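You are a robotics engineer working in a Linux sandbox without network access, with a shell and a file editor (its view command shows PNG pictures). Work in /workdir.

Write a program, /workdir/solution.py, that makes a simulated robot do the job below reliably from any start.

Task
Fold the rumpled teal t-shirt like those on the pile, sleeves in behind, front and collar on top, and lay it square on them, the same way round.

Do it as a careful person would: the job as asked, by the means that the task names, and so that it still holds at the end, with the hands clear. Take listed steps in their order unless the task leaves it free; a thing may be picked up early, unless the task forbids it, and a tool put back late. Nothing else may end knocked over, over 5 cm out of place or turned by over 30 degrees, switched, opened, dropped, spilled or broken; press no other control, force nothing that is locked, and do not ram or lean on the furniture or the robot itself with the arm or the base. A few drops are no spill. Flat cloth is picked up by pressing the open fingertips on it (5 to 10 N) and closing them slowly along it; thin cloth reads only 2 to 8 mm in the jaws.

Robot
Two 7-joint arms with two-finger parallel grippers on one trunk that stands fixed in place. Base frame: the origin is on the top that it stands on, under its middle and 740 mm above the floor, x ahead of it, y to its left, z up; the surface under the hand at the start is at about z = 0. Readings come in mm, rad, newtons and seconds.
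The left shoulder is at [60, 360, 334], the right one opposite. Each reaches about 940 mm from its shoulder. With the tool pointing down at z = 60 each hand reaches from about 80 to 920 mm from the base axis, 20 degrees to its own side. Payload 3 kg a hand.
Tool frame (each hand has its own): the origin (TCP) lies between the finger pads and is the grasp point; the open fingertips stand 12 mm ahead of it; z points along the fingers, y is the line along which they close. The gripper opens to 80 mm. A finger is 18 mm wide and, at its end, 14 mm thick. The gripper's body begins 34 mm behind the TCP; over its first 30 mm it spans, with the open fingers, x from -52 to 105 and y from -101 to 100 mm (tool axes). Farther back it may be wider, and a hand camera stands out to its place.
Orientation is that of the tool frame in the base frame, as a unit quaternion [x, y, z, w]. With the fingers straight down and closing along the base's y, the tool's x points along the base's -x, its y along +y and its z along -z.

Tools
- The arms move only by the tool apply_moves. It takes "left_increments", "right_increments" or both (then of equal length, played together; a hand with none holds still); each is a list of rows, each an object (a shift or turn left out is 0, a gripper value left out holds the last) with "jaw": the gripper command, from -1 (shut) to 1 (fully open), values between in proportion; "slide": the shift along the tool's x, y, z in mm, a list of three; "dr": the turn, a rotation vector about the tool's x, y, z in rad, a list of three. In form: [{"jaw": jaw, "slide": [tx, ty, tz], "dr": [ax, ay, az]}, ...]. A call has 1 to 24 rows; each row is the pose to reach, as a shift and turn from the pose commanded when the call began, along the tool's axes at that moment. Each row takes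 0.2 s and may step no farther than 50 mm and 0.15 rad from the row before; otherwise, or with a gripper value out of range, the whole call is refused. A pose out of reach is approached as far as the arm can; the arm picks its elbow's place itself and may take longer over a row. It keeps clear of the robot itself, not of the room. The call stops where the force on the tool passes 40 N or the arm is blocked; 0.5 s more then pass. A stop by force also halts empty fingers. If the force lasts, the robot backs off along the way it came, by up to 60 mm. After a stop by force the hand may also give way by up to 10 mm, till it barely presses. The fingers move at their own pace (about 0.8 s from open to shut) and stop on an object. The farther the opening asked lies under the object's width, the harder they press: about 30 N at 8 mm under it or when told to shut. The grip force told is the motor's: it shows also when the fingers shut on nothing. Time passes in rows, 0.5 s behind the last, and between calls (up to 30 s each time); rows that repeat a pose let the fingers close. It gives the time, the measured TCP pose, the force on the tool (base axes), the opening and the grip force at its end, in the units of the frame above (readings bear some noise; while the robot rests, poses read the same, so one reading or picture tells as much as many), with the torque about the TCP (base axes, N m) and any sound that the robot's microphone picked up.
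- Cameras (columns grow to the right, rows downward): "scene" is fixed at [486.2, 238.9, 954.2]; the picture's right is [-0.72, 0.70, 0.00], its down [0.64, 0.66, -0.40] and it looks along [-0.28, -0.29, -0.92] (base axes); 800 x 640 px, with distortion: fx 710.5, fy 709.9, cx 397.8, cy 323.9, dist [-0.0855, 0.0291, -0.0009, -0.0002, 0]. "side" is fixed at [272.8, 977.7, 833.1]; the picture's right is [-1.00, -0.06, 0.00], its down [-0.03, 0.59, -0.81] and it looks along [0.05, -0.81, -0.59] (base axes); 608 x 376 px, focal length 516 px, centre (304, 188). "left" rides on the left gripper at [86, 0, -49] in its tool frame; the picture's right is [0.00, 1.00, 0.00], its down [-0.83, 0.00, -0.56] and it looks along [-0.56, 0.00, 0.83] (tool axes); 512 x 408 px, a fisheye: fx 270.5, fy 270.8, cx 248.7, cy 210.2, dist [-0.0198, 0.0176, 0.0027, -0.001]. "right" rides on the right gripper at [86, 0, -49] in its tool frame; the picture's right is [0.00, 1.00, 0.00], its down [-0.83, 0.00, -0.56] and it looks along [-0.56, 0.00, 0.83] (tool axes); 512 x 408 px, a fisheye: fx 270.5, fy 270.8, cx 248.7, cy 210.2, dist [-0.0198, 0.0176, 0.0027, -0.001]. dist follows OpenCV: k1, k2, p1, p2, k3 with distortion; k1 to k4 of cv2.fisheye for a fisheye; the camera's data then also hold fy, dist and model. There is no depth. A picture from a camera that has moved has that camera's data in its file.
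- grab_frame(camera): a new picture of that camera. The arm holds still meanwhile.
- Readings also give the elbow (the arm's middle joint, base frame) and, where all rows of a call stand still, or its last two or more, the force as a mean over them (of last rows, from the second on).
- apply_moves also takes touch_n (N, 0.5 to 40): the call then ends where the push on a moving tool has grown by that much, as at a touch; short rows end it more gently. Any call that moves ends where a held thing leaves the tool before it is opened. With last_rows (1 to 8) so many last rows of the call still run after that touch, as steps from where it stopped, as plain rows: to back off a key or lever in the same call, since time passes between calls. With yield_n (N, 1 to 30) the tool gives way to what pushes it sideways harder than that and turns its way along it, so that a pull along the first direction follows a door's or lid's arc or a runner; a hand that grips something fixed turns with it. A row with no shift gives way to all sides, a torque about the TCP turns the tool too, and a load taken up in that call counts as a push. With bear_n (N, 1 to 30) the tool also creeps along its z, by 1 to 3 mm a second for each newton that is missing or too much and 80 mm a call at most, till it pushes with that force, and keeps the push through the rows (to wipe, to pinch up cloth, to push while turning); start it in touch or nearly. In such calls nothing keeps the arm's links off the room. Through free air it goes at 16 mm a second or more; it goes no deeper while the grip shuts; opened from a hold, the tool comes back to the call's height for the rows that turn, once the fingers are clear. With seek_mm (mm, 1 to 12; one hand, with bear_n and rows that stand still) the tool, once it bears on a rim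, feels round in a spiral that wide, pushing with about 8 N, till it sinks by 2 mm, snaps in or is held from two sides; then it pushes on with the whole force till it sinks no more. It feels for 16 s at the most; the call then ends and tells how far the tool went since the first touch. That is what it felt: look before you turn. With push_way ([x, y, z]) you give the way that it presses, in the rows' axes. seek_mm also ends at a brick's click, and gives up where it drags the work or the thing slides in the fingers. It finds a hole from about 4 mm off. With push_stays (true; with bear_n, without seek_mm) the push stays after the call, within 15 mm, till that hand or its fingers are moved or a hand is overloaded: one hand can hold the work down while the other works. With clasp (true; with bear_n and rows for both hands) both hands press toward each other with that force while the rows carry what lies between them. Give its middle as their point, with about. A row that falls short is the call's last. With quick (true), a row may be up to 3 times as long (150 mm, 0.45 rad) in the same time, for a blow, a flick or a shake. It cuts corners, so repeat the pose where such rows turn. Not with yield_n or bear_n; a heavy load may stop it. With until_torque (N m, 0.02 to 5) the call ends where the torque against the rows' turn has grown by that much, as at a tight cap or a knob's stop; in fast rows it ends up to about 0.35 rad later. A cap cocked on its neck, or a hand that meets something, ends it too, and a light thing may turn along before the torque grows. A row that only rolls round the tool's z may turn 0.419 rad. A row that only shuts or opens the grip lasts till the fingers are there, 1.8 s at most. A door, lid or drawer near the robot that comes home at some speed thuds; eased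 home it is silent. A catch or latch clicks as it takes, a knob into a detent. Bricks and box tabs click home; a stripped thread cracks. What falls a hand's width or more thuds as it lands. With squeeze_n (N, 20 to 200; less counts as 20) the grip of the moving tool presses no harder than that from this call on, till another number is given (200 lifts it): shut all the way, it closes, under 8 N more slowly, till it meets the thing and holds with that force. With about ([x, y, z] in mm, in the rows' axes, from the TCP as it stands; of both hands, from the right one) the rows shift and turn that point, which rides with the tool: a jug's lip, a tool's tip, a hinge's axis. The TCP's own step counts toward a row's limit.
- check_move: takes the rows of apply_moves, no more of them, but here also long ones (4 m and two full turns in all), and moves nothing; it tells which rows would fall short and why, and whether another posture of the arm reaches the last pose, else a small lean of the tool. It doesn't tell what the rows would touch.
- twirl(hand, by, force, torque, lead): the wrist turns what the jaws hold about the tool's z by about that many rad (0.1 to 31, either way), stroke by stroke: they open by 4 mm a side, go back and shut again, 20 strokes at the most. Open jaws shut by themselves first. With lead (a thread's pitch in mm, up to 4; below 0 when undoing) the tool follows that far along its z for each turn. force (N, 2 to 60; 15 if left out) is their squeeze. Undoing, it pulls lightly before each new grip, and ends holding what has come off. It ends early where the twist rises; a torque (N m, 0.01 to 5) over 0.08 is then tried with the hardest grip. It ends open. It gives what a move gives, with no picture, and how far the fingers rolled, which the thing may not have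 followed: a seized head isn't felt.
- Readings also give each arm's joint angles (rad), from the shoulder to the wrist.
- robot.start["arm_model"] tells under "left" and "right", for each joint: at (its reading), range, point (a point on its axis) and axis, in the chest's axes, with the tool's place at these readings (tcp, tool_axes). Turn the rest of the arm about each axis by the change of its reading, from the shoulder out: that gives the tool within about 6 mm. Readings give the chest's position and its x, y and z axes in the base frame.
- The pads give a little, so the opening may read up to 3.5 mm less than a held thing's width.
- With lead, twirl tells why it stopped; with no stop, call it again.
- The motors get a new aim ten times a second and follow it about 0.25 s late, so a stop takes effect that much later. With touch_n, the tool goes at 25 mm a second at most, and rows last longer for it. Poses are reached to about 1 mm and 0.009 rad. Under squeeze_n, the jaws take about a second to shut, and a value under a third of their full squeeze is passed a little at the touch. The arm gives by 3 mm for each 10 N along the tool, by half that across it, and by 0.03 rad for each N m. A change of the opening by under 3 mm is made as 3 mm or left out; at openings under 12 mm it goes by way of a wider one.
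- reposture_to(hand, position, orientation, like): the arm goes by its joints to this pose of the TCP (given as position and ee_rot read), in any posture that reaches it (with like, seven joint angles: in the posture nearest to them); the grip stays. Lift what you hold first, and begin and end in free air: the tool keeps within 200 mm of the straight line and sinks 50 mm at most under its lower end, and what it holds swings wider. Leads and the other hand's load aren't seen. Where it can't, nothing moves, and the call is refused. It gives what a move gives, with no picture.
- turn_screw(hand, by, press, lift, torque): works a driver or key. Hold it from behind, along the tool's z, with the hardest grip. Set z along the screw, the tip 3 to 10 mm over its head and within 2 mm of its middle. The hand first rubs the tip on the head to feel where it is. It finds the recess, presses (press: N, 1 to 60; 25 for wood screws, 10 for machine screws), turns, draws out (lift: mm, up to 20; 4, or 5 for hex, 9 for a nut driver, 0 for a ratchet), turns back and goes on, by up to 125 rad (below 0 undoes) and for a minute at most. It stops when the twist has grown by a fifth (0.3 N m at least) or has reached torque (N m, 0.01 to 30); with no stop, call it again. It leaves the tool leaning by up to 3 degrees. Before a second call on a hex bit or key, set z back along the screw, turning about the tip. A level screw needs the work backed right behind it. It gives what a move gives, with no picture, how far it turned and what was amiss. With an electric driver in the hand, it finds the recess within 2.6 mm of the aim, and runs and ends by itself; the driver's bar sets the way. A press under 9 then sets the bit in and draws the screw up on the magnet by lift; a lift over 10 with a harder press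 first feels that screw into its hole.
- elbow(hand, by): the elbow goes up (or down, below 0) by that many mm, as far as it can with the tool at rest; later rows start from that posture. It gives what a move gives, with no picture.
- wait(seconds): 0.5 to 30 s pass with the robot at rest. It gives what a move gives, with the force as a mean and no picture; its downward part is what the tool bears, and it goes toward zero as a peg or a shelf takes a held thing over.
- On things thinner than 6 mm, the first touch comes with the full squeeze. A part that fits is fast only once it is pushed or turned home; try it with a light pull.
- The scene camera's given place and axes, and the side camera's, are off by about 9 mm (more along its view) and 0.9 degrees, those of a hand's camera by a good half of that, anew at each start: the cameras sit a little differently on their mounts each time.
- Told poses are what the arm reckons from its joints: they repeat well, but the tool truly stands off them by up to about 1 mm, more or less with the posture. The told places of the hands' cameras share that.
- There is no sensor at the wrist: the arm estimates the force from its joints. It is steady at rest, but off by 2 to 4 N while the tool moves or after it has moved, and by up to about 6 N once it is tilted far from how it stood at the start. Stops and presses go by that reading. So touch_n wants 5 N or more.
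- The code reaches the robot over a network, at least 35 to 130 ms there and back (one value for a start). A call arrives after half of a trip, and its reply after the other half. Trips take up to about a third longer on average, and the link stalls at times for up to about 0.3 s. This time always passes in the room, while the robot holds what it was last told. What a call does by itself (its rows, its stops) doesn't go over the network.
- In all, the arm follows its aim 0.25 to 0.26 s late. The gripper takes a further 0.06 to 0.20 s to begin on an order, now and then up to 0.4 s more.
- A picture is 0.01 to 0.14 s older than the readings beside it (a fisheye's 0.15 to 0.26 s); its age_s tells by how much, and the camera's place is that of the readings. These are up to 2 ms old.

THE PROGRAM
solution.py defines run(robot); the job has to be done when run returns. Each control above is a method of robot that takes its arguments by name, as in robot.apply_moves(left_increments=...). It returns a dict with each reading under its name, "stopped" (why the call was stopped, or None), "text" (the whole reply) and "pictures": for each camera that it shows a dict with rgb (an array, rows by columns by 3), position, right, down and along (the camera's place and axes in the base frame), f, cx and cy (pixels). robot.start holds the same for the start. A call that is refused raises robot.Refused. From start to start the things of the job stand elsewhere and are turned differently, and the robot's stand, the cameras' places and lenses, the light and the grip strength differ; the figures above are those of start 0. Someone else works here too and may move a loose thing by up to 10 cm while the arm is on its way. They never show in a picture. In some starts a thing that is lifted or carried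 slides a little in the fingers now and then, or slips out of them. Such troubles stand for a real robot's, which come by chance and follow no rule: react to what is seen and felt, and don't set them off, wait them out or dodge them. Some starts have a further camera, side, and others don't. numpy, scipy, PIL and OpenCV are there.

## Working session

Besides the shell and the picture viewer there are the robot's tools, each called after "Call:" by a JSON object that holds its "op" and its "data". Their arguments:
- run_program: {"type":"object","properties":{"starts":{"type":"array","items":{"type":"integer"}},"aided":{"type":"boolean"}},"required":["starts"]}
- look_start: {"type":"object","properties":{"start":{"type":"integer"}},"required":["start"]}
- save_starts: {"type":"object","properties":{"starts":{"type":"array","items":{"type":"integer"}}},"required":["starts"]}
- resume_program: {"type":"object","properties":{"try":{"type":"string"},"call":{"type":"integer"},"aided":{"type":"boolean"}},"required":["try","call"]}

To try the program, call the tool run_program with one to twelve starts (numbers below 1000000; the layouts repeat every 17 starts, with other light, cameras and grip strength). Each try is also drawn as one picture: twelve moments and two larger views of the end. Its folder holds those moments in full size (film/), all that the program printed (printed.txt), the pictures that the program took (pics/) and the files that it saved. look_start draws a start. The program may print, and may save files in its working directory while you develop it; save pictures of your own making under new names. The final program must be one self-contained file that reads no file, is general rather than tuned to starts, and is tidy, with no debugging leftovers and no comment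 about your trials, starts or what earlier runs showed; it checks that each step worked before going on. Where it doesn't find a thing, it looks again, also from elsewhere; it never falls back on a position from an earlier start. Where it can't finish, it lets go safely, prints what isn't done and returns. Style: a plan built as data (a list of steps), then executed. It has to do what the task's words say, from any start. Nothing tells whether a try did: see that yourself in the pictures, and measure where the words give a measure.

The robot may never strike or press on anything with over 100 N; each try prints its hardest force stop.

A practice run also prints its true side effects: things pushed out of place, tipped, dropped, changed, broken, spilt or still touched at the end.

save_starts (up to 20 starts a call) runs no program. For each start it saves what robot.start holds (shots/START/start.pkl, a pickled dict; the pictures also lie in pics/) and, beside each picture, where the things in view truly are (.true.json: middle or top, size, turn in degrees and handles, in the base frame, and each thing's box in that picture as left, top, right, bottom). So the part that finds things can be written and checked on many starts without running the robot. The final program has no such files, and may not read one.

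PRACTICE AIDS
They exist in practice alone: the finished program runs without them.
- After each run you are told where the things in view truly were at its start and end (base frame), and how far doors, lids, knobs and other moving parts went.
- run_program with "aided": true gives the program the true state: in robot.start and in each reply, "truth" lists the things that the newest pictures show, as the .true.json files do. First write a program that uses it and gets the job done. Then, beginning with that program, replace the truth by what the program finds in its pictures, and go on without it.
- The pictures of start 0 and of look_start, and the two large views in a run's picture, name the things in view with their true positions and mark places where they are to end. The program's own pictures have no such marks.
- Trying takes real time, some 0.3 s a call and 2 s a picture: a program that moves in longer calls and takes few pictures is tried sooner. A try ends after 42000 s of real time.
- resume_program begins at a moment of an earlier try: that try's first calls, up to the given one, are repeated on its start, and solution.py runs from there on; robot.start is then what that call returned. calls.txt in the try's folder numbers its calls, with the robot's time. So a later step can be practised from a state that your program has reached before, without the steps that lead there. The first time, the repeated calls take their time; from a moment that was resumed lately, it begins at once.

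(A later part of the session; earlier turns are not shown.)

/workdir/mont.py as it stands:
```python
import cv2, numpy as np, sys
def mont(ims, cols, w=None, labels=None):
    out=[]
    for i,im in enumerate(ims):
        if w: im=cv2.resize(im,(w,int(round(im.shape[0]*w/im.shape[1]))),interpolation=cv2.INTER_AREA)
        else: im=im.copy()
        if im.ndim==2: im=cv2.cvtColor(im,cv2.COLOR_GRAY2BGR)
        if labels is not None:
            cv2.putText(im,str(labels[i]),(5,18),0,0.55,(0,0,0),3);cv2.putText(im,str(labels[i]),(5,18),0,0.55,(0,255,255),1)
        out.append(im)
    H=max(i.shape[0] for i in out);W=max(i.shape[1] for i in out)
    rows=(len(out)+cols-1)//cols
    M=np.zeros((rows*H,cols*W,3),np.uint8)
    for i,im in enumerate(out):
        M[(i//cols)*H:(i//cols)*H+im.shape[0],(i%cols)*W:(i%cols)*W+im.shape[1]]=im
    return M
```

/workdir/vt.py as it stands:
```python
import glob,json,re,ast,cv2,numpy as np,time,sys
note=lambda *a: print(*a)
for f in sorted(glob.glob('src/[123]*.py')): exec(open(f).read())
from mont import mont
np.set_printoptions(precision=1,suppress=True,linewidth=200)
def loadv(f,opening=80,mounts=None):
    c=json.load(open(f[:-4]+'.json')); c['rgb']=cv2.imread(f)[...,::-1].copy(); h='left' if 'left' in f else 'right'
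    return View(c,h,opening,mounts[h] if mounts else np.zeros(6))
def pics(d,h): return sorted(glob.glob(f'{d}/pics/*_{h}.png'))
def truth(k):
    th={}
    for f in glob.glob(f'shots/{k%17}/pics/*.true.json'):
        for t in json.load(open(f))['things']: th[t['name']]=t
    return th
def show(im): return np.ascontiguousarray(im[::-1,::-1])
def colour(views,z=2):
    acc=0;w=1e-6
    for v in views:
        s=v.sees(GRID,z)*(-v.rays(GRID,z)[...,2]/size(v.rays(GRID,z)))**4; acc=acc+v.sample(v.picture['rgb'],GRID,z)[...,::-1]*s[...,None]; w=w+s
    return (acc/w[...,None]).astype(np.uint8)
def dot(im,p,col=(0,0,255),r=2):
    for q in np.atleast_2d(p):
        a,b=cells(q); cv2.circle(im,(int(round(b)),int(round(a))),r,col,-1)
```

Call:
{"op": "run_program", "data": {"starts": [85,86,87,88,92,93,94,96,97,98,99,101], "aided": false}}

```text
start 85: the program ran to its end; ended at 128 s after 107 calls; force stops 0; side effects: none; picture: runs/011_start85/film.png
truly, at the start (base frame, mm): teal t-shirt middle [337.0, -287.0, 11.0], its own corners (two of the hem, then the upper outer ends) [[394.0, -145.0, 2.0], [542.0, -366.0, 2.0], [263.0, -436.0, 3.0], [280.0, -98.0, 1.0]], the middle of its top edge [219.0, -310.0, 3.0], 55% lying open; folded teal t-shirt middle [388.0, 212.0, 31.0], turned 118.0 degrees; folded blue t-shirt middle [382.0, 207.0, 10.0], turned 115.0 degrees
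truly, at the end (base frame, mm): teal t-shirt middle [416.0, 244.0, 56.0], its own corners (two of the hem, then the upper outer ends) [[442.0, 373.0, 1.0], [309.0, 253.0, 43.0], [407.0, 241.0, 43.0], [518.0, 170.0, 8.0]], the middle of its top edge [319.0, 166.0, 43.0], 31% lying open; folded teal t-shirt middle [388.0, 212.0, 31.0], turned 118.0 degrees; wax bar middle [360.0, 470.0, 9.0], turned 82.0 degrees; candle tin middle [480.0, 480.0, 10.0], turned 100.0 degrees; folded blue t-shirt middle [382.0, 207.0, 10.0], turned 115.0 degrees; green mailer left inner wall middle [455.0, 606.0, 2.0], turned to -0.0 degrees (shut 90.0, open 0.0); green mailer left wall top middle [455.0, 640.0, 2.0], turned to -0.0 degrees (shut 90.0, open 0.0); green mailer left outer wall middle [455.0, 675.0, 2.0], turned to -0.0 degrees (shut 90.0, open 0.0); green mailer left back ear middle [379.0, 690.0, 2.0], turned to 0.0 degrees (shut 90.0, open 0.0); green mailer left lid wing middle [301.0, 695.0, 2.0], turned to 0.0 degrees (shut 90.0, open 0.0); green mailer left front ear middle [532.0, 690.0, 2.0], turned to -0.0 degrees (shut 90.0, open 0.0)
truly, parts that move: green mailer left inner wall turns from 90 (shut) to 0 (open) degrees: -0 at the start, -0 to -0 on the way, -0 at the end; green mailer left wall top turns from 90 (shut) to 0 (open) degrees: -0 at the start, -0 to -0 on the way, -0 at the end; green mailer left outer wall turns from 90 (shut) to 0 (open) degrees: -0 at the start, -0 to -0 on the way, -0 at the end; green mailer left back ear turns from 90 (shut) to 0 (open) degrees: 0 at the start, 0 to 0 on the way, 0 at the end; green mailer left lid wing turns from 90 (shut) to 0 (open) degrees: 0 at the start, 0 to 0 on the way, 0 at the end; green mailer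 left front ear turns from 90 (shut) to 0 (open) degrees: -0 at the start, -0 to -0 on the way, -0 at the end
Setback in "lay it on the pile": the shirt does not lie square on the pile.
Not done (the pile is not to be seen): lay it on the pile.

start 86: the program ran to its end; ended at 118 s after 92 calls; force stops 0; side effects: none; picture: runs/011_start86/film.png
truly, at the start (base frame, mm): teal t-shirt middle [334.0, -299.0, 11.0], its own corners (two of the hem, then the upper outer ends) [[379.0, -153.0, 2.0], [544.0, -361.0, 2.0], [273.0, -454.0, 3.0], [262.0, -115.0, 1.0]], the middle of its top edge [218.0, -332.0, 3.0], 55% lying open; folded teal t-shirt middle [433.0, 261.0, 31.0], turned 106.0 degrees; folded blue t-shirt middle [423.0, 249.0, 10.0], turned 103.0 degrees
truly, at the end (base frame, mm): teal t-shirt middle [437.0, 262.0, 55.0], its own corners (two of the hem, then the upper outer ends) [[346.0, 200.0, 62.0], [332.0, 247.0, 58.0], [441.0, 213.0, 56.0], [429.0, 301.0, 50.0]], the middle of its top edge [342.0, 241.0, 62.0], 26% lying open; folded teal t-shirt middle [433.0, 261.0, 31.0], turned 106.0 degrees; wax bar middle [360.0, 470.0, 9.0], turned 82.0 degrees; folded blue t-shirt middle [423.0, 249.0, 10.0], turned 103.0 degrees; candle tin middle [480.0, 480.0, 10.0], turned 100.0 degrees; green mailer left inner wall middle [455.0, 606.0, 2.0], turned to -0.0 degrees (shut 90.0, open 0.0); green mailer left wall top middle [455.0, 640.0, 2.0], turned to -0.0 degrees (shut 90.0, open 0.0); green mailer left outer wall middle [455.0, 675.0, 2.0], turned to -0.0 degrees (shut 90.0, open 0.0); green mailer left back ear middle [379.0, 690.0, 2.0], turned to 0.0 degrees (shut 90.0, open 0.0)
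truly, parts that move: green mailer left inner wall turns from 90 (shut) to 0 (open) degrees: -0 at the start, -0 to -0 on the way, -0 at the end; green mailer left wall top turns from 90 (shut) to 0 (open) degrees: -0 at the start, -0 to -0 on the way, -0 at the end; green mailer left outer wall turns from 90 (shut) to 0 (open) degrees: -0 at the start, -0 to -0 on the way, -0 at the end; green mailer left front ear turns from 90 (shut) to 0 (open) degrees: -0 at the start, -0 to -0 on the way, -0 at the end; green mailer left back ear turns from 90 (shut) to 0 (open) degrees: 0 at the start, 0 to 0 on the way, 0 at the end; green mailer left lid wing turns from 90 (shut) to 0 (open) degrees: 0 at the start, 0 to 0 on the way, 0 at the end
The shirt lies folded on the pile.

start 87: the program ran to its end; ended at 109 s after 92 calls; force stops 0; side effects: none; picture: runs/011_start87/film.png
truly, at the start (base frame, mm): teal t-shirt middle [315.0, -378.0, 11.0], its own corners (two of the hem, then the upper outer ends) [[398.0, -249.0, 2.0], [502.0, -494.0, 2.0], [216.0, -511.0, 3.0], [295.0, -182.0, 1.0]], the middle of its top edge [195.0, -378.0, 3.0], 55% lying open; folded teal t-shirt middle [338.0, 114.0, 31.0], turned 76.0 degrees; folded blue t-shirt middle [328.0, 115.0, 10.0], turned 73.0 degrees
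truly, at the end (base frame, mm): teal t-shirt middle [345.0, 109.0, 54.0], its own corners (two of the hem, then the upper outer ends) [[227.0, 85.0, 63.0], [261.0, 171.0, 55.0], [328.0, 58.0, 59.0], [350.0, 121.0, 46.0]], the middle of its top edge [251.0, 150.0, 47.0], 27% lying open; folded teal t-shirt middle [338.0, 114.0, 31.0], turned 76.0 degrees; folded blue t-shirt middle [328.0, 115.0, 10.0], turned 73.0 degrees; candle tin middle [430.0, 380.0, 10.0], turned 100.0 degrees; wax bar middle [310.0, 370.0, 9.0], turned 82.0 degrees; green mailer left inner wall middle [405.0, 506.0, 2.0], turned to -0.0 degrees (shut 90.0, open 0.0)
truly, parts that move: green mailer left inner wall turns from 90 (shut) to 0 (open) degrees: -0 at the start, -0 to -0 on the way, -0 at the end; green mailer left wall top turns from 90 (shut) to 0 (open) degrees: -0 at the start, -0 to -0 on the way, -0 at the end; green mailer left outer wall turns from 90 (shut) to 0 (open) degrees: -0 at the start, -0 to -0 on the way, -0 at the end; green mailer left front ear turns from 90 (shut) to 0 (open) degrees: -0 at the start, -0 to -0 on the way, -0 at the end; green mailer left back ear turns from 90 (shut) to 0 (open) degrees: 0 at the start, 0 to 0 on the way, 0 at the end; green mailer left lid wing turns from 90 (shut) to 0 (open) degrees: 0 at the start, 0 to 0 on the way, 0 at the end
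The shirt lies folded on the pile.

start 88: the program ran to its end; ended at 125 s after 110 calls; force stops 0; side effects: none; picture: runs/011_start88/film.png
truly, at the start (base frame, mm): teal t-shirt middle [341.0, -99.0, 11.0], its own corners (two of the hem, then the upper outer ends) [[453.0, 7.0, 2.0], [494.0, -257.0, 2.0], [212.0, -203.0, 3.0], [370.0, 97.0, 1.0]], the middle of its top edge [224.0, -70.0, 3.0], 55% lying open; folded teal t-shirt middle [322.0, 339.0, 31.0], turned 95.0 degrees; candle tin middle [480.0, 580.0, 10.0], turned 100.0 degrees; folded blue t-shirt middle [310.0, 331.0, 10.0], turned 93.0 degrees; wax bar middle [360.0, 570.0, 9.0], turned 82.0 degrees
truly, at the end (base frame, mm): teal t-shirt middle [356.0, 317.0, 52.0], its own corners (two of the hem, then the upper outer ends) [[247.0, 281.0, 49.0], [417.0, 244.0, 7.0], [337.0, 320.0, 67.0], [343.0, 320.0, 43.0]], the middle of its top edge [227.0, 328.0, 43.0], 32% lying open; folded teal t-shirt middle [322.0, 339.0, 31.0], turned 95.0 degrees
truly, parts that move: green mailer left lid wing turns from 90 (shut) to 0 (open) degrees: 0 at the start, 0 to 0 on the way, 0 at the end; green mailer left inner wall turns from 90 (shut) to 0 (open) degrees: -0 at the start, -0 to -0 on the way, -0 at the end; green mailer left wall top turns from 90 (shut) to 0 (open) degrees: -0 at the start, -0 to -0 on the way, -0 at the end
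Setback in "lay it on the pile": the shirt does not lie square on the pile.
Not done (the whole shirt is not to be seen): lay it on the pile.

start 92: the program ran to its end; ended at 119 s after 92 calls; force stops 0; side effects: none; picture: runs/011_start92/film.png
truly, at the start (base frame, mm): teal t-shirt middle [296.0, -102.0, 11.0], its own corners (two of the hem, then the upper outer ends) [[340.0, 45.0, 2.0], [508.0, -163.0, 2.0], [237.0, -258.0, 3.0], [223.0, 81.0, 1.0]], the middle of its top edge [181.0, -136.0, 3.0], 55% lying open; folded teal t-shirt middle [280.0, 350.0, 31.0], turned 95.0 degrees
truly, at the end (base frame, mm): teal t-shirt middle [283.0, 353.0, 54.0], its own corners (two of the hem, then the upper outer ends) [[187.0, 288.0, 51.0], [176.0, 383.0, 54.0], [265.0, 304.0, 62.0], [302.0, 361.0, 52.0]], the middle of its top edge [193.0, 345.0, 48.0], 27% lying open; folded teal t-shirt middle [280.0, 350.0, 31.0], turned 95.0 degrees; candle tin middle [430.0, 580.0, 10.0], turned 100.0 degrees; wax bar middle [310.0, 570.0, 9.0], turned 82.0 degrees; folded blue t-shirt middle [268.0, 342.0, 10.0], turned 93.0 degrees; green mailer left inner wall middle [405.0, 706.0, 2.0], turned to -0.0 degrees (shut 90.0, open 0.0); green mailer left wall top middle [405.0, 740.0, 2.0], turned to -0.0 degrees (shut 90.0, open 0.0); green mailer left outer wall middle [405.0, 775.0, 2.0], turned to -0.0 degrees (shut 90.0, open 0.0); green mailer left back ear middle [329.0, 790.0, 2.0], turned to 0.0 degrees (shut 90.0, open 0.0)
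truly, parts that move: green mailer left inner wall turns from 90 (shut) to 0 (open) degrees: -0 at the start, -0 to -0 on the way, -0 at the end; green mailer left wall top turns from 90 (shut) to 0 (open) degrees: -0 at the start, -0 to -0 on the way, -0 at the end; green mailer left outer wall turns from 90 (shut) to 0 (open) degrees: -0 at the start, -0 to -0 on the way, -0 at the end; green mailer left lid wing turns from 90 (shut) to 0 (open) degrees: 0 at the start, 0 to 0 on the way, 0 at the end; green mailer left back ear turns from 90 (shut) to 0 (open) degrees: 0 at the start, 0 to 0 on the way, 0 at the end
The shirt lies folded on the pile.

start 93: the program ran to its end; ended at 110 s after 92 calls; force stops 0; side effects: none; picture: runs/011_start93/film.png
truly, at the start (base frame, mm): teal t-shirt middle [337.0, -299.0, 11.0], its own corners (two of the hem, then the upper outer ends) [[370.0, -149.0, 2.0], [552.0, -344.0, 2.0], [288.0, -458.0, 3.0], [251.0, -121.0, 1.0]], the middle of its top edge [224.0, -341.0, 3.0], 55% lying open; folded teal t-shirt middle [342.0, 222.0, 31.0], turned 61.0 degrees; folded blue t-shirt middle [333.0, 218.0, 10.0], turned 58.0 degrees
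truly, at the end (base frame, mm): teal t-shirt middle [349.0, 216.0, 55.0], its own corners (two of the hem, then the upper outer ends) [[236.0, 225.0, 57.0], [286.0, 275.0, 55.0], [321.0, 185.0, 57.0], [359.0, 213.0, 46.0]], the middle of its top edge [260.0, 266.0, 45.0], 27% lying open; folded teal t-shirt middle [342.0, 222.0, 31.0], turned 61.0 degrees; folded blue t-shirt middle [333.0, 218.0, 10.0], turned 58.0 degrees; candle tin middle [480.0, 480.0, 10.0], turned 100.0 degrees; wax bar middle [360.0, 470.0, 9.0], turned 82.0 degrees; green mailer left inner wall middle [455.0, 606.0, 2.0], turned to -0.0 degrees (shut 90.0, open 0.0)
truly, parts that move: green mailer left inner wall turns from 90 (shut) to 0 (open) degrees: -0 at the start, -0 to -0 on the way, -0 at the end; green mailer left wall top turns from 90 (shut) to 0 (open) degrees: -0 at the start, -0 to -0 on the way, -0 at the end; green mailer left outer wall turns from 90 (shut) to 0 (open) degrees: -0 at the start, -0 to -0 on the way, -0 at the end; green mailer left back ear turns from 90 (shut) to 0 (open) degrees: 0 at the start, 0 to 0 on the way, 0 at the end; green mailer left lid wing turns from 90 (shut) to 0 (open) degrees: 0 at the start, 0 to 0 on the way, 0 at the end; green mailer left front ear turns from 90 (shut) to 0 (open) degrees: -0 at the start, -0 to -0 on the way, -0 at the end
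The shirt lies folded on the pile.

start 94: the program ran to its end; ended at 125 s after 110 calls; force stops 0; side effects: none; picture: runs/011_start94/film.png
truly, at the start (base frame, mm): teal t-shirt middle [300.0, -157.0, 11.0], its own corners (two of the hem, then the upper outer ends) [[392.0, -34.0, 2.0], [478.0, -286.0, 2.0], [191.0, -283.0, 3.0], [295.0, 40.0, 1.0]], the middle of its top edge [180.0, -149.0, 3.0], 55% lying open; folded teal t-shirt middle [303.0, 164.0, 31.0], turned 58.0 degrees
truly, at the end (base frame, mm): teal t-shirt middle [308.0, 137.0, 57.0], its own corners (two of the hem, then the upper outer ends) [[193.0, 168.0, 55.0], [255.0, 259.0, 59.0], [265.0, 110.0, 57.0], [313.0, 132.0, 46.0]], the middle of its top edge [244.0, 115.0, 78.0], 28% lying open; folded teal t-shirt middle [303.0, 164.0, 31.0], turned 58.0 degrees; folded blue t-shirt middle [294.0, 162.0, 10.0], turned 55.0 degrees
truly, parts that move: green mailer left inner wall turns from 90 (shut) to 0 (open) degrees: -0 at the start, -0 to -0 on the way, -0 at the end
Setback in "lay it on the pile": the front of the shirt is not on top.
Not done (the whole shirt is not to be seen): lay it on the pile.

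start 96: the program ran to its end; ended at 108 s after 92 calls; force stops 0; side effects: none; picture: runs/011_start96/film.png
truly, at the start (base frame, mm): teal t-shirt middle [294.0, -145.0, 11.0], its own corners (two of the hem, then the upper outer ends) [[375.0, -15.0, 2.0], [482.0, -259.0, 2.0], [196.0, -280.0, 3.0], [271.0, 51.0, 1.0]], the middle of its top edge [173.0, -147.0, 3.0], 55% lying open; folded teal t-shirt middle [402.0, 186.0, 31.0], turned 84.0 degrees; folded blue t-shirt middle [392.0, 188.0, 10.0], turned 82.0 degrees
truly, at the end (base frame, mm): teal t-shirt middle [410.0, 174.0, 55.0], its own corners (two of the hem, then the upper outer ends) [[306.0, 146.0, 63.0], [321.0, 228.0, 61.0], [393.0, 132.0, 55.0], [433.0, 190.0, 46.0]], the middle of its top edge [310.0, 192.0, 58.0], 27% lying open; folded teal t-shirt middle [402.0, 186.0, 31.0], turned 84.0 degrees; folded blue t-shirt middle [392.0, 188.0, 10.0], turned 82.0 degrees; candle tin middle [430.0, 530.0, 10.0], turned 100.0 degrees; wax bar middle [310.0, 520.0, 9.0], turned 82.0 degrees
truly, parts that move: green mailer left inner wall turns from 90 (shut) to 0 (open) degrees: -0 at the start, -0 to -0 on the way, -0 at the end
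The shirt lies folded on the pile.

start 97: the program ran to its end; ended at 115 s after 92 calls; force stops 0; side effects: none; picture: runs/011_start97/film.png
truly, at the start (base frame, mm): teal t-shirt middle [309.0, -135.0, 11.0], its own corners (two of the hem, then the upper outer ends) [[406.0, -16.0, 2.0], [481.0, -272.0, 2.0], [194.0, -256.0, 3.0], [311.0, 62.0, 1.0]], the middle of its top edge [189.0, -122.0, 3.0], 54% lying open; folded teal t-shirt middle [307.0, 198.0, 31.0], turned 67.0 degrees; folded blue t-shirt middle [298.0, 194.0, 10.0], turned 65.0 degrees
truly, at the end (base frame, mm): teal t-shirt middle [323.0, 188.0, 54.0], its own corners (two of the hem, then the upper outer ends) [[190.0, 176.0, 62.0], [237.0, 268.0, 56.0], [308.0, 143.0, 51.0], [356.0, 184.0, 47.0]], the middle of its top edge [226.0, 217.0, 57.0], 28% lying open; folded teal t-shirt middle [307.0, 198.0, 31.0], turned 67.0 degrees; folded blue t-shirt middle [298.0, 194.0, 10.0], turned 65.0 degrees; candle tin middle [430.0, 530.0, 10.0], turned 100.0 degrees; wax bar middle [310.0, 520.0, 9.0], turned 82.0 degrees
truly, parts that move: green mailer left inner wall turns from 90 (shut) to 0 (open) degrees: -0 at the start, -0 to -0 on the way, -0 at the end
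The shirt lies folded on the pile.

start 98: the program ran to its end; ended at 109 s after 92 calls; force stops 0; side effects: none; picture: runs/011_start98/film.png
truly, at the start (base frame, mm): teal t-shirt middle [341.0, -336.0, 11.0], its own corners (two of the hem, then the upper outer ends) [[409.0, -198.0, 2.0], [539.0, -431.0, 2.0], [256.0, -478.0, 3.0], [300.0, -142.0, 1.0]], the middle of its top edge [221.0, -349.0, 3.0], 55% lying open; folded teal t-shirt middle [297.0, 157.0, 31.0], turned 116.0 degrees; folded blue t-shirt middle [290.0, 152.0, 10.0], turned 113.0 degrees
truly, at the end (base frame, mm): teal t-shirt middle [295.0, 162.0, 54.0], its own corners (two of the hem, then the upper outer ends) [[217.0, 88.0, 50.0], [193.0, 135.0, 52.0], [291.0, 100.0, 57.0], [286.0, 173.0, 46.0]], the middle of its top edge [208.0, 115.0, 56.0], 26% lying open; folded teal t-shirt middle [297.0, 157.0, 31.0], turned 116.0 degrees; wax bar middle [360.0, 370.0, 9.0], turned 82.0 degrees; folded blue t-shirt middle [290.0, 152.0, 10.0], turned 113.0 degrees; candle tin middle [480.0, 380.0, 10.0], turned 100.0 degrees; green mailer left inner wall middle [455.0, 506.0, 2.0], turned to -0.0 degrees (shut 90.0, open 0.0); green mailer left wall top middle [455.0, 540.0, 2.0], turned to -0.0 degrees (shut 90.0, open 0.0); green mailer left back ear middle [379.0, 590.0, 2.0], turned to 0.0 degrees (shut 90.0, open 0.0); green mailer left lid wing middle [301.0, 595.0, 2.0], turned to 0.0 degrees (shut 90.0, open 0.0); green mailer left outer wall middle [455.0, 575.0, 2.0], turned to -0.0 degrees (shut 90.0, open 0.0)
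truly, parts that move: green mailer left inner wall turns from 90 (shut) to 0 (open) degrees: -0 at the start, -0 to -0 on the way, -0 at the end; green mailer left wall top turns from 90 (shut) to 0 (open) degrees: -0 at the start, -0 to -0 on the way, -0 at the end; green mailer left outer wall turns from 90 (shut) to 0 (open) degrees: -0 at the start, -0 to -0 on the way, -0 at the end; green mailer left back ear turns from 90 (shut) to 0 (open) degrees: 0 at the start, 0 to 0 on the way, 0 at the end; green mailer left front ear turns from 90 (shut) to 0 (open) degrees: -0 at the start, -0 to -0 on the way, -0 at the end; green mailer left lid wing turns from 90 (shut) to 0 (open) degrees: 0 at the start, 0 to 0 on the way, 0 at the end
The shirt lies folded on the pile.

start 99: the program ran to its end; ended at 118 s after 92 calls; force stops 0; side effects: none; picture: runs/011_start99/film.png
truly, at the start (base frame, mm): teal t-shirt middle [296.0, -153.0, 11.0], its own corners (two of the hem, then the upper outer ends) [[351.0, -9.0, 2.0], [503.0, -228.0, 2.0], [226.0, -303.0, 3.0], [237.0, 36.0, 1.0]], the middle of its top edge [179.0, -178.0, 3.0], 55% lying open; folded teal t-shirt middle [272.0, 221.0, 31.0], turned 116.0 degrees; folded blue t-shirt middle [265.0, 215.0, 10.0], turned 113.0 degrees
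truly, at the end (base frame, mm): teal t-shirt middle [272.0, 226.0, 55.0], its own corners (two of the hem, then the upper outer ends) [[209.0, 115.0, 66.0], [173.0, 204.0, 63.0], [291.0, 176.0, 54.0], [287.0, 258.0, 49.0]], the middle of its top edge [184.0, 181.0, 57.0], 28% lying open; folded teal t-shirt middle [272.0, 221.0, 31.0], turned 116.0 degrees; wax bar middle [310.0, 520.0, 9.0], turned 82.0 degrees; folded blue t-shirt middle [265.0, 215.0, 10.0], turned 113.0 degrees; candle tin middle [430.0, 530.0, 10.0], turned 100.0 degrees; green mailer left inner wall middle [405.0, 656.0, 2.0], turned to -0.0 degrees (shut 90.0, open 0.0)
truly, parts that move: green mailer left inner wall turns from 90 (shut) to 0 (open) degrees: -0 at the start, -0 to -0 on the way, -0 at the end
The shirt lies folded on the pile.

start 101: the program ran to its end; ended at 112 s after 92 calls; force stops 0; side effects: none; picture: runs/011_start101/film.png
truly, at the start (base frame, mm): teal t-shirt middle [370.0, -323.0, 11.0], its own corners (two of the hem, then the upper outer ends) [[412.0, -175.0, 2.0], [582.0, -380.0, 2.0], [313.0, -479.0, 3.0], [294.0, -140.0, 1.0]], the middle of its top edge [255.0, -358.0, 3.0], 55% lying open; folded teal t-shirt middle [416.0, 243.0, 31.0], turned 116.0 degrees; folded blue t-shirt middle [409.0, 238.0, 10.0], turned 113.0 degrees; candle tin middle [480.0, 480.0, 10.0], turned 100.0 degrees
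truly, at the end (base frame, mm): teal t-shirt middle [421.0, 238.0, 55.0], its own corners (two of the hem, then the upper outer ends) [[352.0, 156.0, 52.0], [322.0, 220.0, 57.0], [414.0, 193.0, 62.0], [428.0, 243.0, 47.0]], the middle of its top edge [321.0, 218.0, 60.0], 26% lying open; folded teal t-shirt middle [416.0, 243.0, 31.0], turned 116.0 degrees; wax bar middle [360.0, 470.0, 9.0], turned 82.0 degrees; folded blue t-shirt middle [409.0, 238.0, 10.0], turned 113.0 degrees; candle tin middle [480.0, 480.0, 10.0], turned 100.0 degrees; green mailer left inner wall middle [455.0, 606.0, 2.0], turned to -0.0 degrees (shut 90.0, open 0.0); green mailer left wall top middle [455.0, 640.0, 2.0], turned to -0.0 degrees (shut 90.0, open 0.0)
truly, parts that move: green mailer left inner wall turns from 90 (shut) to 0 (open) degrees: -0 at the start, -0 to -0 on the way, -0 at the end; green mailer left wall top turns from 90 (shut) to 0 (open) degrees: -0 at the start, -0 to -0 on the way, -0 at the end; green mailer left outer wall turns from 90 (shut) to 0 (open) degrees: -0 at the start, -0 to -0 on the way, -0 at the end; green mailer left front ear turns from 90 (shut) to 0 (open) degrees: -0 at the start, -0 to -0 on the way, -0 at the end
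The shirt lies folded on the pile.
```

```bash
cd /workdir; for s in 85 88 94; do echo "=== $s"; grep -v '  pic' runs/011_start$s/log.txt | cut -c1-210; ls runs/011_start$s/pics | wc -l; done
```

```text
=== 85
layout None {}
table 608.0 -520.0 pile [389.  210.5] 28.054 220.553 178.462
[5.6 r45 c11] END survey | l [420, 9, 310] Fz0 o80.0 | r [420, -370, 309] Fz1 o80.0 | q [0.8, -0.0, 0.0, 2.2, -0.1, 1.2, -0.7] [0.2, -0.6, -0.1, 2.7, -0.3, 1.1, -1.4]
hem run 188.0 80632.0
hem run 188.0 80632.0
moved? 0.0
[17.0 r151 c16] pinched | l [399, -153, 14] Fz6 o3.5 | r [535, -357, 16] Fz6 o3.5 | q [0.9, 0.7, 0.0, 2.0, -0.0, 0.4, -0.2] [0.2, 0.5, -0.1, 2.4, 0.4, 0.3, -2.3]
hem [array([ 397.6, -151.5]), array([ 533.9, -358.2])] 21.695 274 lay 433.0 91.0 -354.0
[22.4 r268 c18] hang | l [295, 89, 437] Fz-0 o3.5 | r [567, 90, 440] Fz1 o3.2 | q [0.7, -0.8, 0.2, 2.5, -0.1, 1.2, 0.9] [0.6, 0.5, 0.2, 1.0, 0.1, 1.7, -2.4]
[27.1 r365 c20] laid | l [298, -353, 26] Fz1 o3.5 | r [570, -353, 26] Fz1 o3.2 | q [0.8, 1.1, 0.5, 1.4, -0.3, 0.6, 1.2] [0.2, 0.6, -0.2, 2.2, -0.1, 0.7, -3.0]
[32.7 r418 c27] END spread_out | l [433, 31, 310] Fz1 o80.0 | r [433, -350, 310] Fz0 o80.0 | q [0.3, -0.1, 0.5, 2.2, -0.1, 1.1, -0.8] [0.1, -0.5, -0.0, 2.6, -0.2, 1.0, -1.4]
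flat [443.3  36.6] -87.827 424.376 299.343 128084.0
moved? 0.0
[40.7 r512 c32] pinched | l [538, -6, 15] Fz7 o3.5 | r [536, -343, 16] Fz7 o4.0 | q [0.3, 0.7, 0.3, 1.9, -0.5, 0.6, -0.6] [0.1, 0.5, -0.1, 2.4, -0.2, 0.2, -1.4]
turn [[ 536.9   -4.9]
 [ 534.4 -343.3]] side 133.644 strip [259.  -16.9] -78.212
[45.3 r658 c35] up | l [619, 11, 368] Fz1 o3.5 | r [693, -322, 364] Fz-0 o4.0 | q [0.2, 0.4, 0.4, 1.5, -0.2, 1.4, -0.7] [0.1, 0.2, -0.1, 1.7, -0.1, 1.2, -1.7]
[53.7 r823 c43] END turn_over | l [449, -4, 311] Fz0 o79.8 | r [450, -387, 310] Fz1 o80.0 | q [0.5, 0.0, 0.3, 2.1, -0.1, 1.2, -0.7] [0.1, -0.5, -0.1, 2.6, -0.2, 1.0, -1.4]
turned [263.3 -20.8] -79.244 length 434.408 width 247.107 out -2.547 print 0.0
moved? 0.0
[60.9 r909 c48] pinched | l [581, -59, 15] Fz7 o2.0 | r [576, -381, 16] Fz6 o5.0 | q [0.5, 0.9, 0.2, 1.6, -0.3, 0.7, -0.5] [0.1, 0.5, -0.1, 2.3, -0.1, 0.3, -1.7]
side [ 96. 412.] [304.2 238.4] [109.2  51.4] pull 24.775 aim [341.6   2.4] -87.0
[69.2 r1069 c56] END fold_side | l [441, -18, 310] Fz1 o79.5 | r [442, -398, 311] Fz1 o80.0 | q [0.5, 0.1, 0.3, 2.0, -0.2, 1.2, -0.7] [0.3, -0.5, -0.3, 2.6, -0.4, 1.0, -1.4]
strip [ 457.5 -429.8] 92.687 length 431.05 width 181.084 185.561 print 0.0
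moved? 0.0
[77.1 r1188 c61] pinched | l [364, -24, 19] Fz5 o3.8 | r [514, -27, 20] Fz8 o3.5 | q [0.5, 0.5, 0.3, 2.3, -1.2, 0.4, 1.9] [0.7, 0.7, -0.1, 2.0, 0.4, 0.7, -2.8]
across 155.084 [423.8 412.8] slide 110
[80.7 r1305 c63] rolled | l [370, -209, 84] Fz0 o3.5 | r [522, -191, 82] Fz2 o3.5 | q [0.7, 0.7, 0.5, 1.8, -0.9, 0.7, 1.8] [0.6, 0.4, -0.2, 2.2, 0.2, 0.9, -3.1]
hem now 112.516
[82.8 r1385 c67] folded | l [374, -287, 31] Fz1 o3.8 | r [528, -269, 30] Fz3 o3.5 | q [0.8, 1.0, 0.4, 1.5, -0.8, 0.8, 1.8] [0.5, 0.5, -0.3, 2.3, 0.3, 0.7, -3.3]
[90.2 r1497 c74] END fold_across | l [447, -17, 311] Fz1 o79.5 | r [448, -396, 310] Fz1 o80.0 | q [-0.0, 0.1, 0.9, 2.0, -0.2, 1.2, -0.6] [0.3, -0.5, -0.3, 2.6, -0.4, 1.0, -1.4]
packet [ 439.9 -120.6] 90.927 length 204.996 width 183.578 print 4288.0 area 37128.0
moved? 0.0
[99.1 r1648 c79] pinched | l [372, -307, 19] Fz5 o4.2 | r [516, -304, 23] Fz5 o2.0 | q [0.8, 1.1, 0.4, 1.4, -0.8, 0.8, 1.7] [0.5, 0.5, -0.3, 2.3, 0.3, 0.6, -3.3]
stack 151.578 -201.024 length 176.024
[106.9 r1839 c81] carried | l [487, 342, 299] Fz1 o3.8 | r [553, 204, 300] Fz1 o1.8 | q [0.5, -0.4, -0.5, 2.6, 0.0, 0.8, -1.1] [0.9, 0.6, -0.2, 1.3, 0.4, 1.2, -1.4]
pile moved? 0.0
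[112.8 r2028 c85] placed | l [302, 255, 78] Fz1 o3.8 | r [363, 114, 78] Fz0 o1.8 | q [1.7, -0.6, -1.7, 2.9, -0.8, 0.7, -0.4] [1.1, 0.5, -0.1, 2.2, 0.6, 0.4, -1.6]
[117.4 r2082 c90] END stack | l [347, 323, 320] Fz0 o79.8 | r [450, 106, 319] Fz0 o80.0 | q [1.0, -1.1, -0.7, 2.8, -0.7, 1.4, -0.4] [1.2, 0.2, -0.3, 1.9, 0.1, 1.1, -1.2]
laid on pile: height 78 candle 37.783 9.626 turn 12.848 overhang 49.7
[117.4 r2092 c96] TROUBLE the shirt does not lie square on the pile | l [347, 323, 320] Fz0 o79.8 | r [450, 106, 319] Fz0 o80.0 | q [1.0, -1.1, -0.7, 2.8, -0.7, 1.4, -0.4] [1.2, 0.2, -0.3, 1.9, 0.1, 1.1, -1.2]
126
=== 88
layout None {}
table 606.0 -420.0 pile [323.6 338. ] 6.422 217.613 179.348
[5.4 r42 c11] END survey | l [420, 9, 310] Fz-2 o79.9 | r [420, -370, 311] Fz3 o79.9 | q [0.6, -0.0, 0.2, 2.2, -0.1, 1.2, -0.7] [0.3, -0.6, -0.2, 2.7, -0.3, 1.1, -1.3]
hem run 180.0 78404.0
hem run 180.0 78404.0
moved? 0.0
[15.9 r149 c16] pinched | l [452, -3, 14] Fz6 o3.6 | r [490, -242, 16] Fz6 o4.7 | q [0.6, 0.6, 0.2, 2.2, -0.1, 0.3, -0.8] [0.4, 0.4, -0.0, 2.5, 0.4, 0.2, -1.6]
hem [array([451.3,  -1.4]), array([ 489.2, -242.8])] -2.783 274 lay 433.0 120 -325
[21.0 r248 c18] hang | l [293, 118, 435] Fz-2 o3.2 | r [571, 120, 438] Fz1 o2.9 | q [0.2, -1.0, 0.5, 2.6, 0.3, 1.3, 0.5] [0.6, 0.6, 0.1, 1.0, 0.1, 1.6, -2.4]
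[25.7 r333 c20] laid | l [298, -324, 26] Fz-0 o3.2 | r [571, -323, 25] Fz4 o2.9 | q [-1.5, -1.1, 2.5, 1.5, 1.2, 0.9, 0.5] [0.3, 0.6, -0.2, 2.2, -0.0, 0.7, -3.0]
[31.0 r383 c27] END spread_out | l [432, 60, 311] Fz-1 o79.9 | r [433, -320, 310] Fz1 o79.6 | q [-0.2, -0.2, 0.9, 2.2, 0.0, 1.1, -0.9] [0.2, -0.5, -0.0, 2.6, -0.2, 1.0, -1.3]
flat [440.4  68.3] -88.175 426.691 301.89 134252.0
moved? 0.0
[38.4 r467 c32] pinched | l [534, 25, 15] Fz8 o4.0 | r [539, -310, 16] Fz8 o4.7 | q [0.0, 0.8, 0.6, 2.0, -0.8, 0.7, -0.4] [0.2, 0.5, -0.1, 2.4, -0.1, 0.3, -1.4]
turn [[ 533.7   26.3]
 [ 538.9 -310.7]] side 143.378 strip [257.   38.1] -78.212
[43.7 r615 c35] up | l [619, 66, 366] Fz-2 o4.0 | r [688, -268, 366] Fz1 o4.3 | q [-0.3, 0.4, 0.9, 1.6, -0.4, 1.4, -0.7] [0.2, 0.2, -0.1, 1.7, -0.0, 1.2, -1.6]
[53.2 r787 c43] END turn_over | l [447, 48, 310] Fz-2 o79.6 | r [448, -331, 310] Fz-0 o79.9 | q [0.0, -0.1, 0.7, 2.2, -0.1, 1.1, -0.8] [0.2, -0.4, -0.1, 2.6, -0.2, 1.0, -1.3]
turned [262.4  35.4] -78.335 length 432.052 width 245.165 out -7.383 print 0.0
moved? 0.0
[59.8 r876 c48] pinched | l [580, 7, 15] Fz8 o3.2 | r [580, -316, 16] Fz7 o2.9 | q [0.2, 0.8, 0.4, 1.8, -0.6, 0.7, -0.4] [0.2, 0.5, -0.1, 2.3, -0.1, 0.3, -1.6]
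side [ 90.  408.6] [303.9 239.4] [108.9  52.4] pull 20.038 aim [341.5  60.7] -87.0
[67.8 r1026 c56] END fold_side | l [441, 40, 311] Fz-2 o79.9 | r [441, -340, 310] Fz0 o79.9 | q [0.1, -0.1, 0.7, 2.2, -0.1, 1.1, -0.8] [0.6, -0.5, -0.5, 2.6, -0.4, 1.1, -1.1]
strip [ 458.5 -365.5] 93.266 length 432.297 width 184.232 189.922 print 0.0
moved? 0.0
[75.3 r1141 c61] pinched | l [360, 38, 18] Fz8 o4.0 | r [512, 46, 19] Fz6 o3.2 | q [-1.4, -0.6, 2.5, 2.5, 0.8, 0.1, 0.4] [0.9, 0.8, -0.3, 1.8, 0.5, 0.8, -2.9]
across 158.232 [423.6 421.3] slide 50
[78.7 r1246 c63] rolled | l [371, -200, 81] Fz-1 o3.6 | r [526, -190, 82] Fz1 o3.2 | q [-1.2, -0.9, 2.3, 1.9, 0.6, 0.6, 0.8] [0.8, 0.5, -0.4, 2.1, 0.3, 1.0, -3.1]
hem now 40.014
[80.7 r1321 c67] folded | l [375, -293, 32] Fz1 o4.0 | r [533, -281, 31] Fz4 o3.2 | q [-1.4, -1.1, 2.4, 1.4, 0.6, 0.8, 1.0] [0.7, 0.5, -0.5, 2.2, 0.4, 0.7, -3.4]
[87.7 r1444 c74] END fold_across | l [450, -25, 310] Fz-2 o79.9 | r [450, -406, 310] Fz0 o79.9 | q [-0.4, 0.3, 1.3, 2.0, -0.4, 1.3, -0.5] [0.5, -0.5, -0.5, 2.6, -0.5, 1.1, -1.3]
packet [ 453.2 -147.5] 90.406 length 194.997 width 190.848 print 4580.0 area 36124.0
moved? 0.0
[95.7 r1596 c79] pinched | l [380, -319, 19] Fz6 o7.2 | r [530, -316, 22] Fz7 o6.5 | q [-1.4, -1.2, 2.3, 1.3, 0.7, 0.8, 0.9] [0.7, 0.6, -0.5, 2.3, 0.5, 0.7, -3.4]
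stack 158.848 -187.131 length 162.131
[103.8 r1839 c81] carried | l [463, 426, 300] Fz-1 o6.5 | r [474, 270, 301] Fz-0 o5.8 | q [0.0, -0.4, -0.3, 2.5, 0.2, 1.0, -1.8] [1.4, 0.7, -0.6, 1.4, 0.6, 1.1, -1.0]
pile moved? 0.0
[108.3 r2009 c85] placed | l [275, 414, 87] Fz-0 o6.1 | r [277, 254, 78] Fz1 o5.8 | q [0.0, -0.1, -0.4, 3.0, 0.3, 0.8, -2.2] [1.7, 0.7, -0.4, 1.9, 0.8, 0.5, -1.0]
[113.1 r2070 c90] END stack | l [376, 462, 320] Fz-2 o79.9 | r [393, 222, 320] Fz0 o79.9 | q [-0.1, -0.7, -0.2, 2.7, -0.2, 1.1, -1.7] [1.6, 0.5, -0.7, 1.6, 0.4, 1.2, -0.8]
laid on pile: height 66 candle 28.352 -6.57 turn -12.915 overhang 44.965
[113.1 r2079 c96] TROUBLE the shirt does not lie square on the pile | l [376, 462, 320] Fz-2 o79.9 | r [393, 222, 320] Fz0 o79.9 | q [-0.1, -0.7, -0.2, 2.7, -0.2, 1.1, -1.7] [1.6, 0.5, -0.7, 1.6, 0.4, 1.2, -0.8
130
=== 94
layout None {}
table 558.0 -472.0 pile [301.  162.1] -32.574 222.925 180.191
[5.7 r40 c11] END survey | l [421, 10, 310] Fz-1 o80.0 | r [420, -370, 310] Fz-1 o80.0 | q [0.7, -0.0, 0.1, 2.2, -0.1, 1.2, -0.7] [0.2, -0.6, -0.1, 2.7, -0.3, 1.1, -1.4]
hem run 208.0 80836.0
hem run 208.0 80836.0
moved? 0.0
[16.2 r145 c16] pinched | l [393, -46, 15] Fz8 o3.9 | r [471, -274, 16] Fz6 o3.9 | q [0.8, 0.6, 0.1, 2.3, -0.0, 0.2, -0.6] [0.2, 0.4, 0.0, 2.6, 0.4, 0.1, -1.8]
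hem [array([391.8, -43.3]), array([ 470.9, -275.2])] 6.983 274 lay 403.0 39.0 -406.0
[20.4 r247 c18] hang | l [265, 36, 437] Fz-1 o3.9 | r [540, 41, 437] Fz-2 o3.5 | q [0.5, -0.7, 0.4, 2.4, 0.1, 1.2, 0.9] [0.5, 0.4, 0.2, 1.2, 0.1, 1.7, -2.5]
[25.0 r340 c20] laid | l [275, -406, 26] Fz-1 o3.9 | r [543, -404, 25] Fz-0 o3.5 | q [0.8, 1.3, 0.7, 1.1, -0.5, 0.8, 1.4] [0.1, 0.5, -0.2, 2.3, -0.1, 0.6, -3.0]
[31.8 r396 c27] END spread_out | l [404, -21, 310] Fz-2 o79.8 | r [403, -399, 309] Fz-1 o80.0 | q [0.1, -0.0, 0.8, 2.1, -0.1, 1.2, -0.7] [-0.0, -0.6, -0.0, 2.7, -0.2, 1.0, -1.5]
flat [427.   -6.1] -90.117 426.912 302.107 130512.0
moved? 0.0
[38.6 r483 c32] pinched | l [519, -52, 15] Fz8 o4.6 | r [520, -389, 15] Fz8 o3.9 | q [0.3, 0.8, 0.5, 1.8, -0.7, 0.7, -0.4] [0.0, 0.5, -0.1, 2.5, -0.2, 0.2, -1.5]
turn [[ 518.9  -51.3]
 [ 518.5 -389.5]] side 149.289 strip [209.  -31.9] -78.212
[43.7 r621 c35] up | l [570, -3, 366] Fz-1 o4.6 | r [640, -338, 367] Fz-0 o3.9 | q [0.0, 0.3, 0.7, 1.6, -0.2, 1.3, -0.6] [0.1, 0.1, -0.1, 1.9, -0.1, 1.2, -1.7]
[53.3 r799 c43] END turn_over | l [401, -23, 310] Fz-1 o80.0 | r [401, -403, 310] Fz-2 o80.0 | q [0.3, -0.0, 0.6, 2.1, -0.1, 1.2, -0.6] [-0.0, -0.6, -0.0, 2.7, -0.2, 1.0, -1.5]
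turned [210.7 -36.3] -76.598 length 435.194 width 244.367 out -0.478 print 0.0
moved? 0.0
[60.1 r894 c48] pinched | l [531, -68, 15] Fz7 o2.1 | r [533, -386, 15] Fz7 o2.3 | q [0.4, 0.8, 0.3, 1.8, -0.5, 0.7, -0.3] [0.0, 0.5, -0.1, 2.4, -0.2, 0.2, -1.7]
side [104. 415.] [303.6 231.1] [108.6  44.1] pull 43.058 aim [321.9  -0.4] -86.598
[68.5 r1061 c56] END fold_side | l [423, -20, 311] Fz-1 o80.0 | r [423, -399, 310] Fz-1 o80.0 | q [0.3, 0.0, 0.5, 2.1, -0.1, 1.2, -0.7] [0.3, -0.6, -0.3, 2.7, -0.4, 1.1, -1.4]
strip [ 440.1 -432.1] 93.265 length 433.731 width 187.898 193.885 print 0.0
moved? 0.0
[76.3 r1173 c61] pinched | l [339, -31, 17] Fz5 o3.7 | r [496, -22, 18] Fz6 o3.7 | q [-1.3, -0.7, 2.5, 2.4, 0.6, 0.2, 0.7] [0.7, 0.6, -0.1, 2.0, 0.4, 0.7, -2.9]
across 161.898 [420.6 419.7] slide 105
[79.9 r1285 c63] rolled | l [348, -211, 82] Fz-0 o3.7 | r [507, -203, 82] Fz1 o3.0 | q [-1.2, -0.8, 2.4, 1.9, 0.5, 0.6, 0.9] [0.6, 0.4, -0.2, 2.2, 0.2, 0.9, -3.1]
hem now 112.868
[81.9 r1368 c67] folded | l [351, -286, 30] Fz0 o3.7 | r [512, -275, 30] Fz2 o3.0 | q [-1.4, -1.1, 2.5, 1.5, 0.5, 0.7, 1.0] [0.5, 0.5, -0.3, 2.3, 0.3, 0.6, -3.2]
[88.2 r1480 c74] END fold_across | l [427, -19, 309] Fz-0 o79.8 | r [427, -400, 309] Fz-2 o79.8 | q [-0.3, 0.1, 1.2, 2.1, -0.2, 1.2, -0.6] [0.2, -0.6, -0.3, 2.7, -0.4, 1.0, -1.4]
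packet [ 418.3 -124.2] 91.166 length 200.715 width 195.967 print 3724.0 area 38432.0
moved? 0.0
[97.3 r1633 c79] pinched | l [345, -310, 18] Fz7 o5.1 | r [501, -305, 20] Fz7 o5.5 | q [1.2, 1.0, -0.0, 1.4, -0.3, 0.7, 1.5] [0.5, 0.5, -0.3, 2.4, 0.3, 0.6, -3.3]
stack 163.967 -199.91 length 174.91
[104.6 r1926 c81] carried | l [466, 146, 299] Fz-1 o4.6 | r [373, 12, 299] Fz-1 o5.3 | q [1.6, -0.5, -1.1, 2.4, -0.2, 1.0, -1.5] [0.8, -0.2, 0.1, 2.5, 0.1, 0.6, -0.1]
pile moved? 0.0
[108.4 r2047 c85] placed | l [301, 264, 78] Fz1 o4.6 | r [203, 133, 79] Fz-1 o5.3 | q [1.6, -0.4, -1.6, 3.0, -0.4, 0.6, -1.8] [1.2, 0.4, 0.0, 2.4, -0.6, 0.1, 0.9]
[112.8 r2103 c90] END stack | l [439, 213, 320] Fz-2 o79.6 | r [301, 16, 320] Fz1 o80.0 | q [1.2, -0.6, -0.8, 2.5, -0.5, 1.1, -1.4] [0.9, -0.3, 0.1, 2.4, 0.0, 1.0, 0.0]
[112.8 r2111 c96] TROUBLE the front of the shirt is not on top | l [439, 213, 320] Fz-2 o79.6 | r [301, 16, 320] Fz1 o80.0 | q [1.2, -0.6, -0.8, 2.5, -0.5, 1.1, -1.4] [0.9, -0.3, 0.1, 2.4, 0.0, 1.0, 0.0]
130
```

```bash
cd /workdir && cat st.py ends.py; python ends.py 011
```

```text
"""Stage viewer: st.py RUN STAGE [starts...]  -> tmp/a.png (top views, robot at the bottom, +y to the left)"""
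from vt import *
import os,pickle
def stages(d):
    """label of the event that follows (or precedes) each pair of hand pictures"""
    L,R=pics(d,'left')[1:],pics(d,'right')[1:]; lines=open(d+'/log.txt').read().split('\n'); out={}; n=0; last=''
    for i,l in enumerate(lines):
        if l.startswith('['): last=l.split('] ')[1].split(' |')[0]
        if l.startswith('  pic') and l.endswith('right'):
            nx=lines[i+1]; tag='hover' if nx.startswith('moved?') else (nx.split('] ')[1].split(' |')[0] if nx.startswith('[') else 'after '+last)
            if tag=='hover': tag='hover '+str(sum(k.startswith('hover') for k in out))
            out[tag]=(L[n],R[n]); n+=1
    return out
def cal(d):
    f=d+'/cal.pkl'
    if not os.path.exists(f):
        vs=[loadv(p) for h in HANDS for p in pics(d,h)[:4]]; m=calibrate(vs,table_edges(vs)[0]); pickle.dump((m,{h:np.median([v.wood for v in vs if v.hand==h],0) for h in HANDS}),open(f,'wb'))
    return pickle.load(open(f,'rb'))
def views(d,tag,opening=80):
    m,w=cal(d); S=stages(d); key=[k for k in S if tag in k]
    if not key: return None
    out=[]
    for f,h in zip(S[key[-1]],HANDS):
        c=json.load(open(f[:-4]+'.json')); c['rgb']=cv2.imread(f)[...,::-1].copy(); out.append(View(c,h,opening,m[h],w[h]))
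    return out
def top(vs,F,us,vv,z,res=1.,gain=1.5):
    G=F.point(*np.meshgrid(np.arange(us[1],us[0],-res),np.arange(vv[1],vv[0],-res),indexing='ij')); acc=0; w=1e-9
    for v in vs:
        s=v.sees(G,z)*(-v.rays(G,z)[...,2]/size(v.rays(G,z)))**30; acc=acc+v.sample(v.picture['rgb'],G,z)[...,::-1]*s[...,None]; w=w+s
    return np.clip(acc/w[...,None]*gain,0,255).astype(np.uint8)
def logged(d,word):
    t=open(d+'/log.txt').read(); m=re.search(word+r' \[ *([-\d.]+) +([-\d.]+) *\] ([-\d.]+)',t)
    return Frame([float(m[1]),float(m[2])],float(m[3])) if m else None
def dirs(run,ks=()): return [d for d in sorted(glob.glob(f'runs/{run}_start*'),key=lambda d:int(d.split('start')[1])) if not ks or d.split('start')[1] in ks]
if __name__=='__main__':
    run,tag=sys.argv[1:3]; ims=[];lab=[]
    for d in dirs(run,sys.argv[3:]):
        vs=views(d,{'flat':'END spread_out','turned':'END turn_over','strip':'END fold_side','packet':'END fold_across','end':'after END stack'}[tag])
        if not vs: continue
        if tag=='end':
            F=logged(d,'pile'); im=top(vs,F,(-150,150),(-140,140),55,0.8)
            cv2.rectangle(im,(int(51/.8),int(40/.8)),(int(229/.8),int(260/.8)),(0,0,255),1)
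        elif tag=='packet':
            F=logged(d,'packet') or logged(d,'\nstrip').moved(260); im=top(vs,F,(-260,30),(-130,130),14,0.8)
        elif tag=='strip':
            F=logged(d,'\nstrip'); im=top(vs,F,(-30,460),(-125,125),10,1.)
        else:
            c=(vs[0].position+vs[1].position)[:2]/2; im=top(vs,Frame([410,c[1]],0),(-230,230),(-270,270),3,1.3)
        ims.append(im); lab.append(d.split('start')[1])
    cv2.imwrite('tmp/a.png',mont(ims,{'strip':6,'flat':4,'turned':4}.get(tag,4),None,lab))
"""ends.py RUN: the large end view from each try's film.png -> tmp/a.png"""
import sys,glob,cv2,numpy as np
from mont import mont
ims=[];lab=[]
for d in sorted(glob.glob(f'runs/{sys.argv[1]}_start*'),key=lambda d:int(d.split('start')[1])):
    im=cv2.imread(d+'/film.png'); c=im[600:,710:1210]; ims.append(np.clip(c*1.25,0,255).astype(np.uint8)); lab.append(d.split('start')[1])
cv2.imwrite('tmp/a.png',mont(ims,4,None,lab))
```

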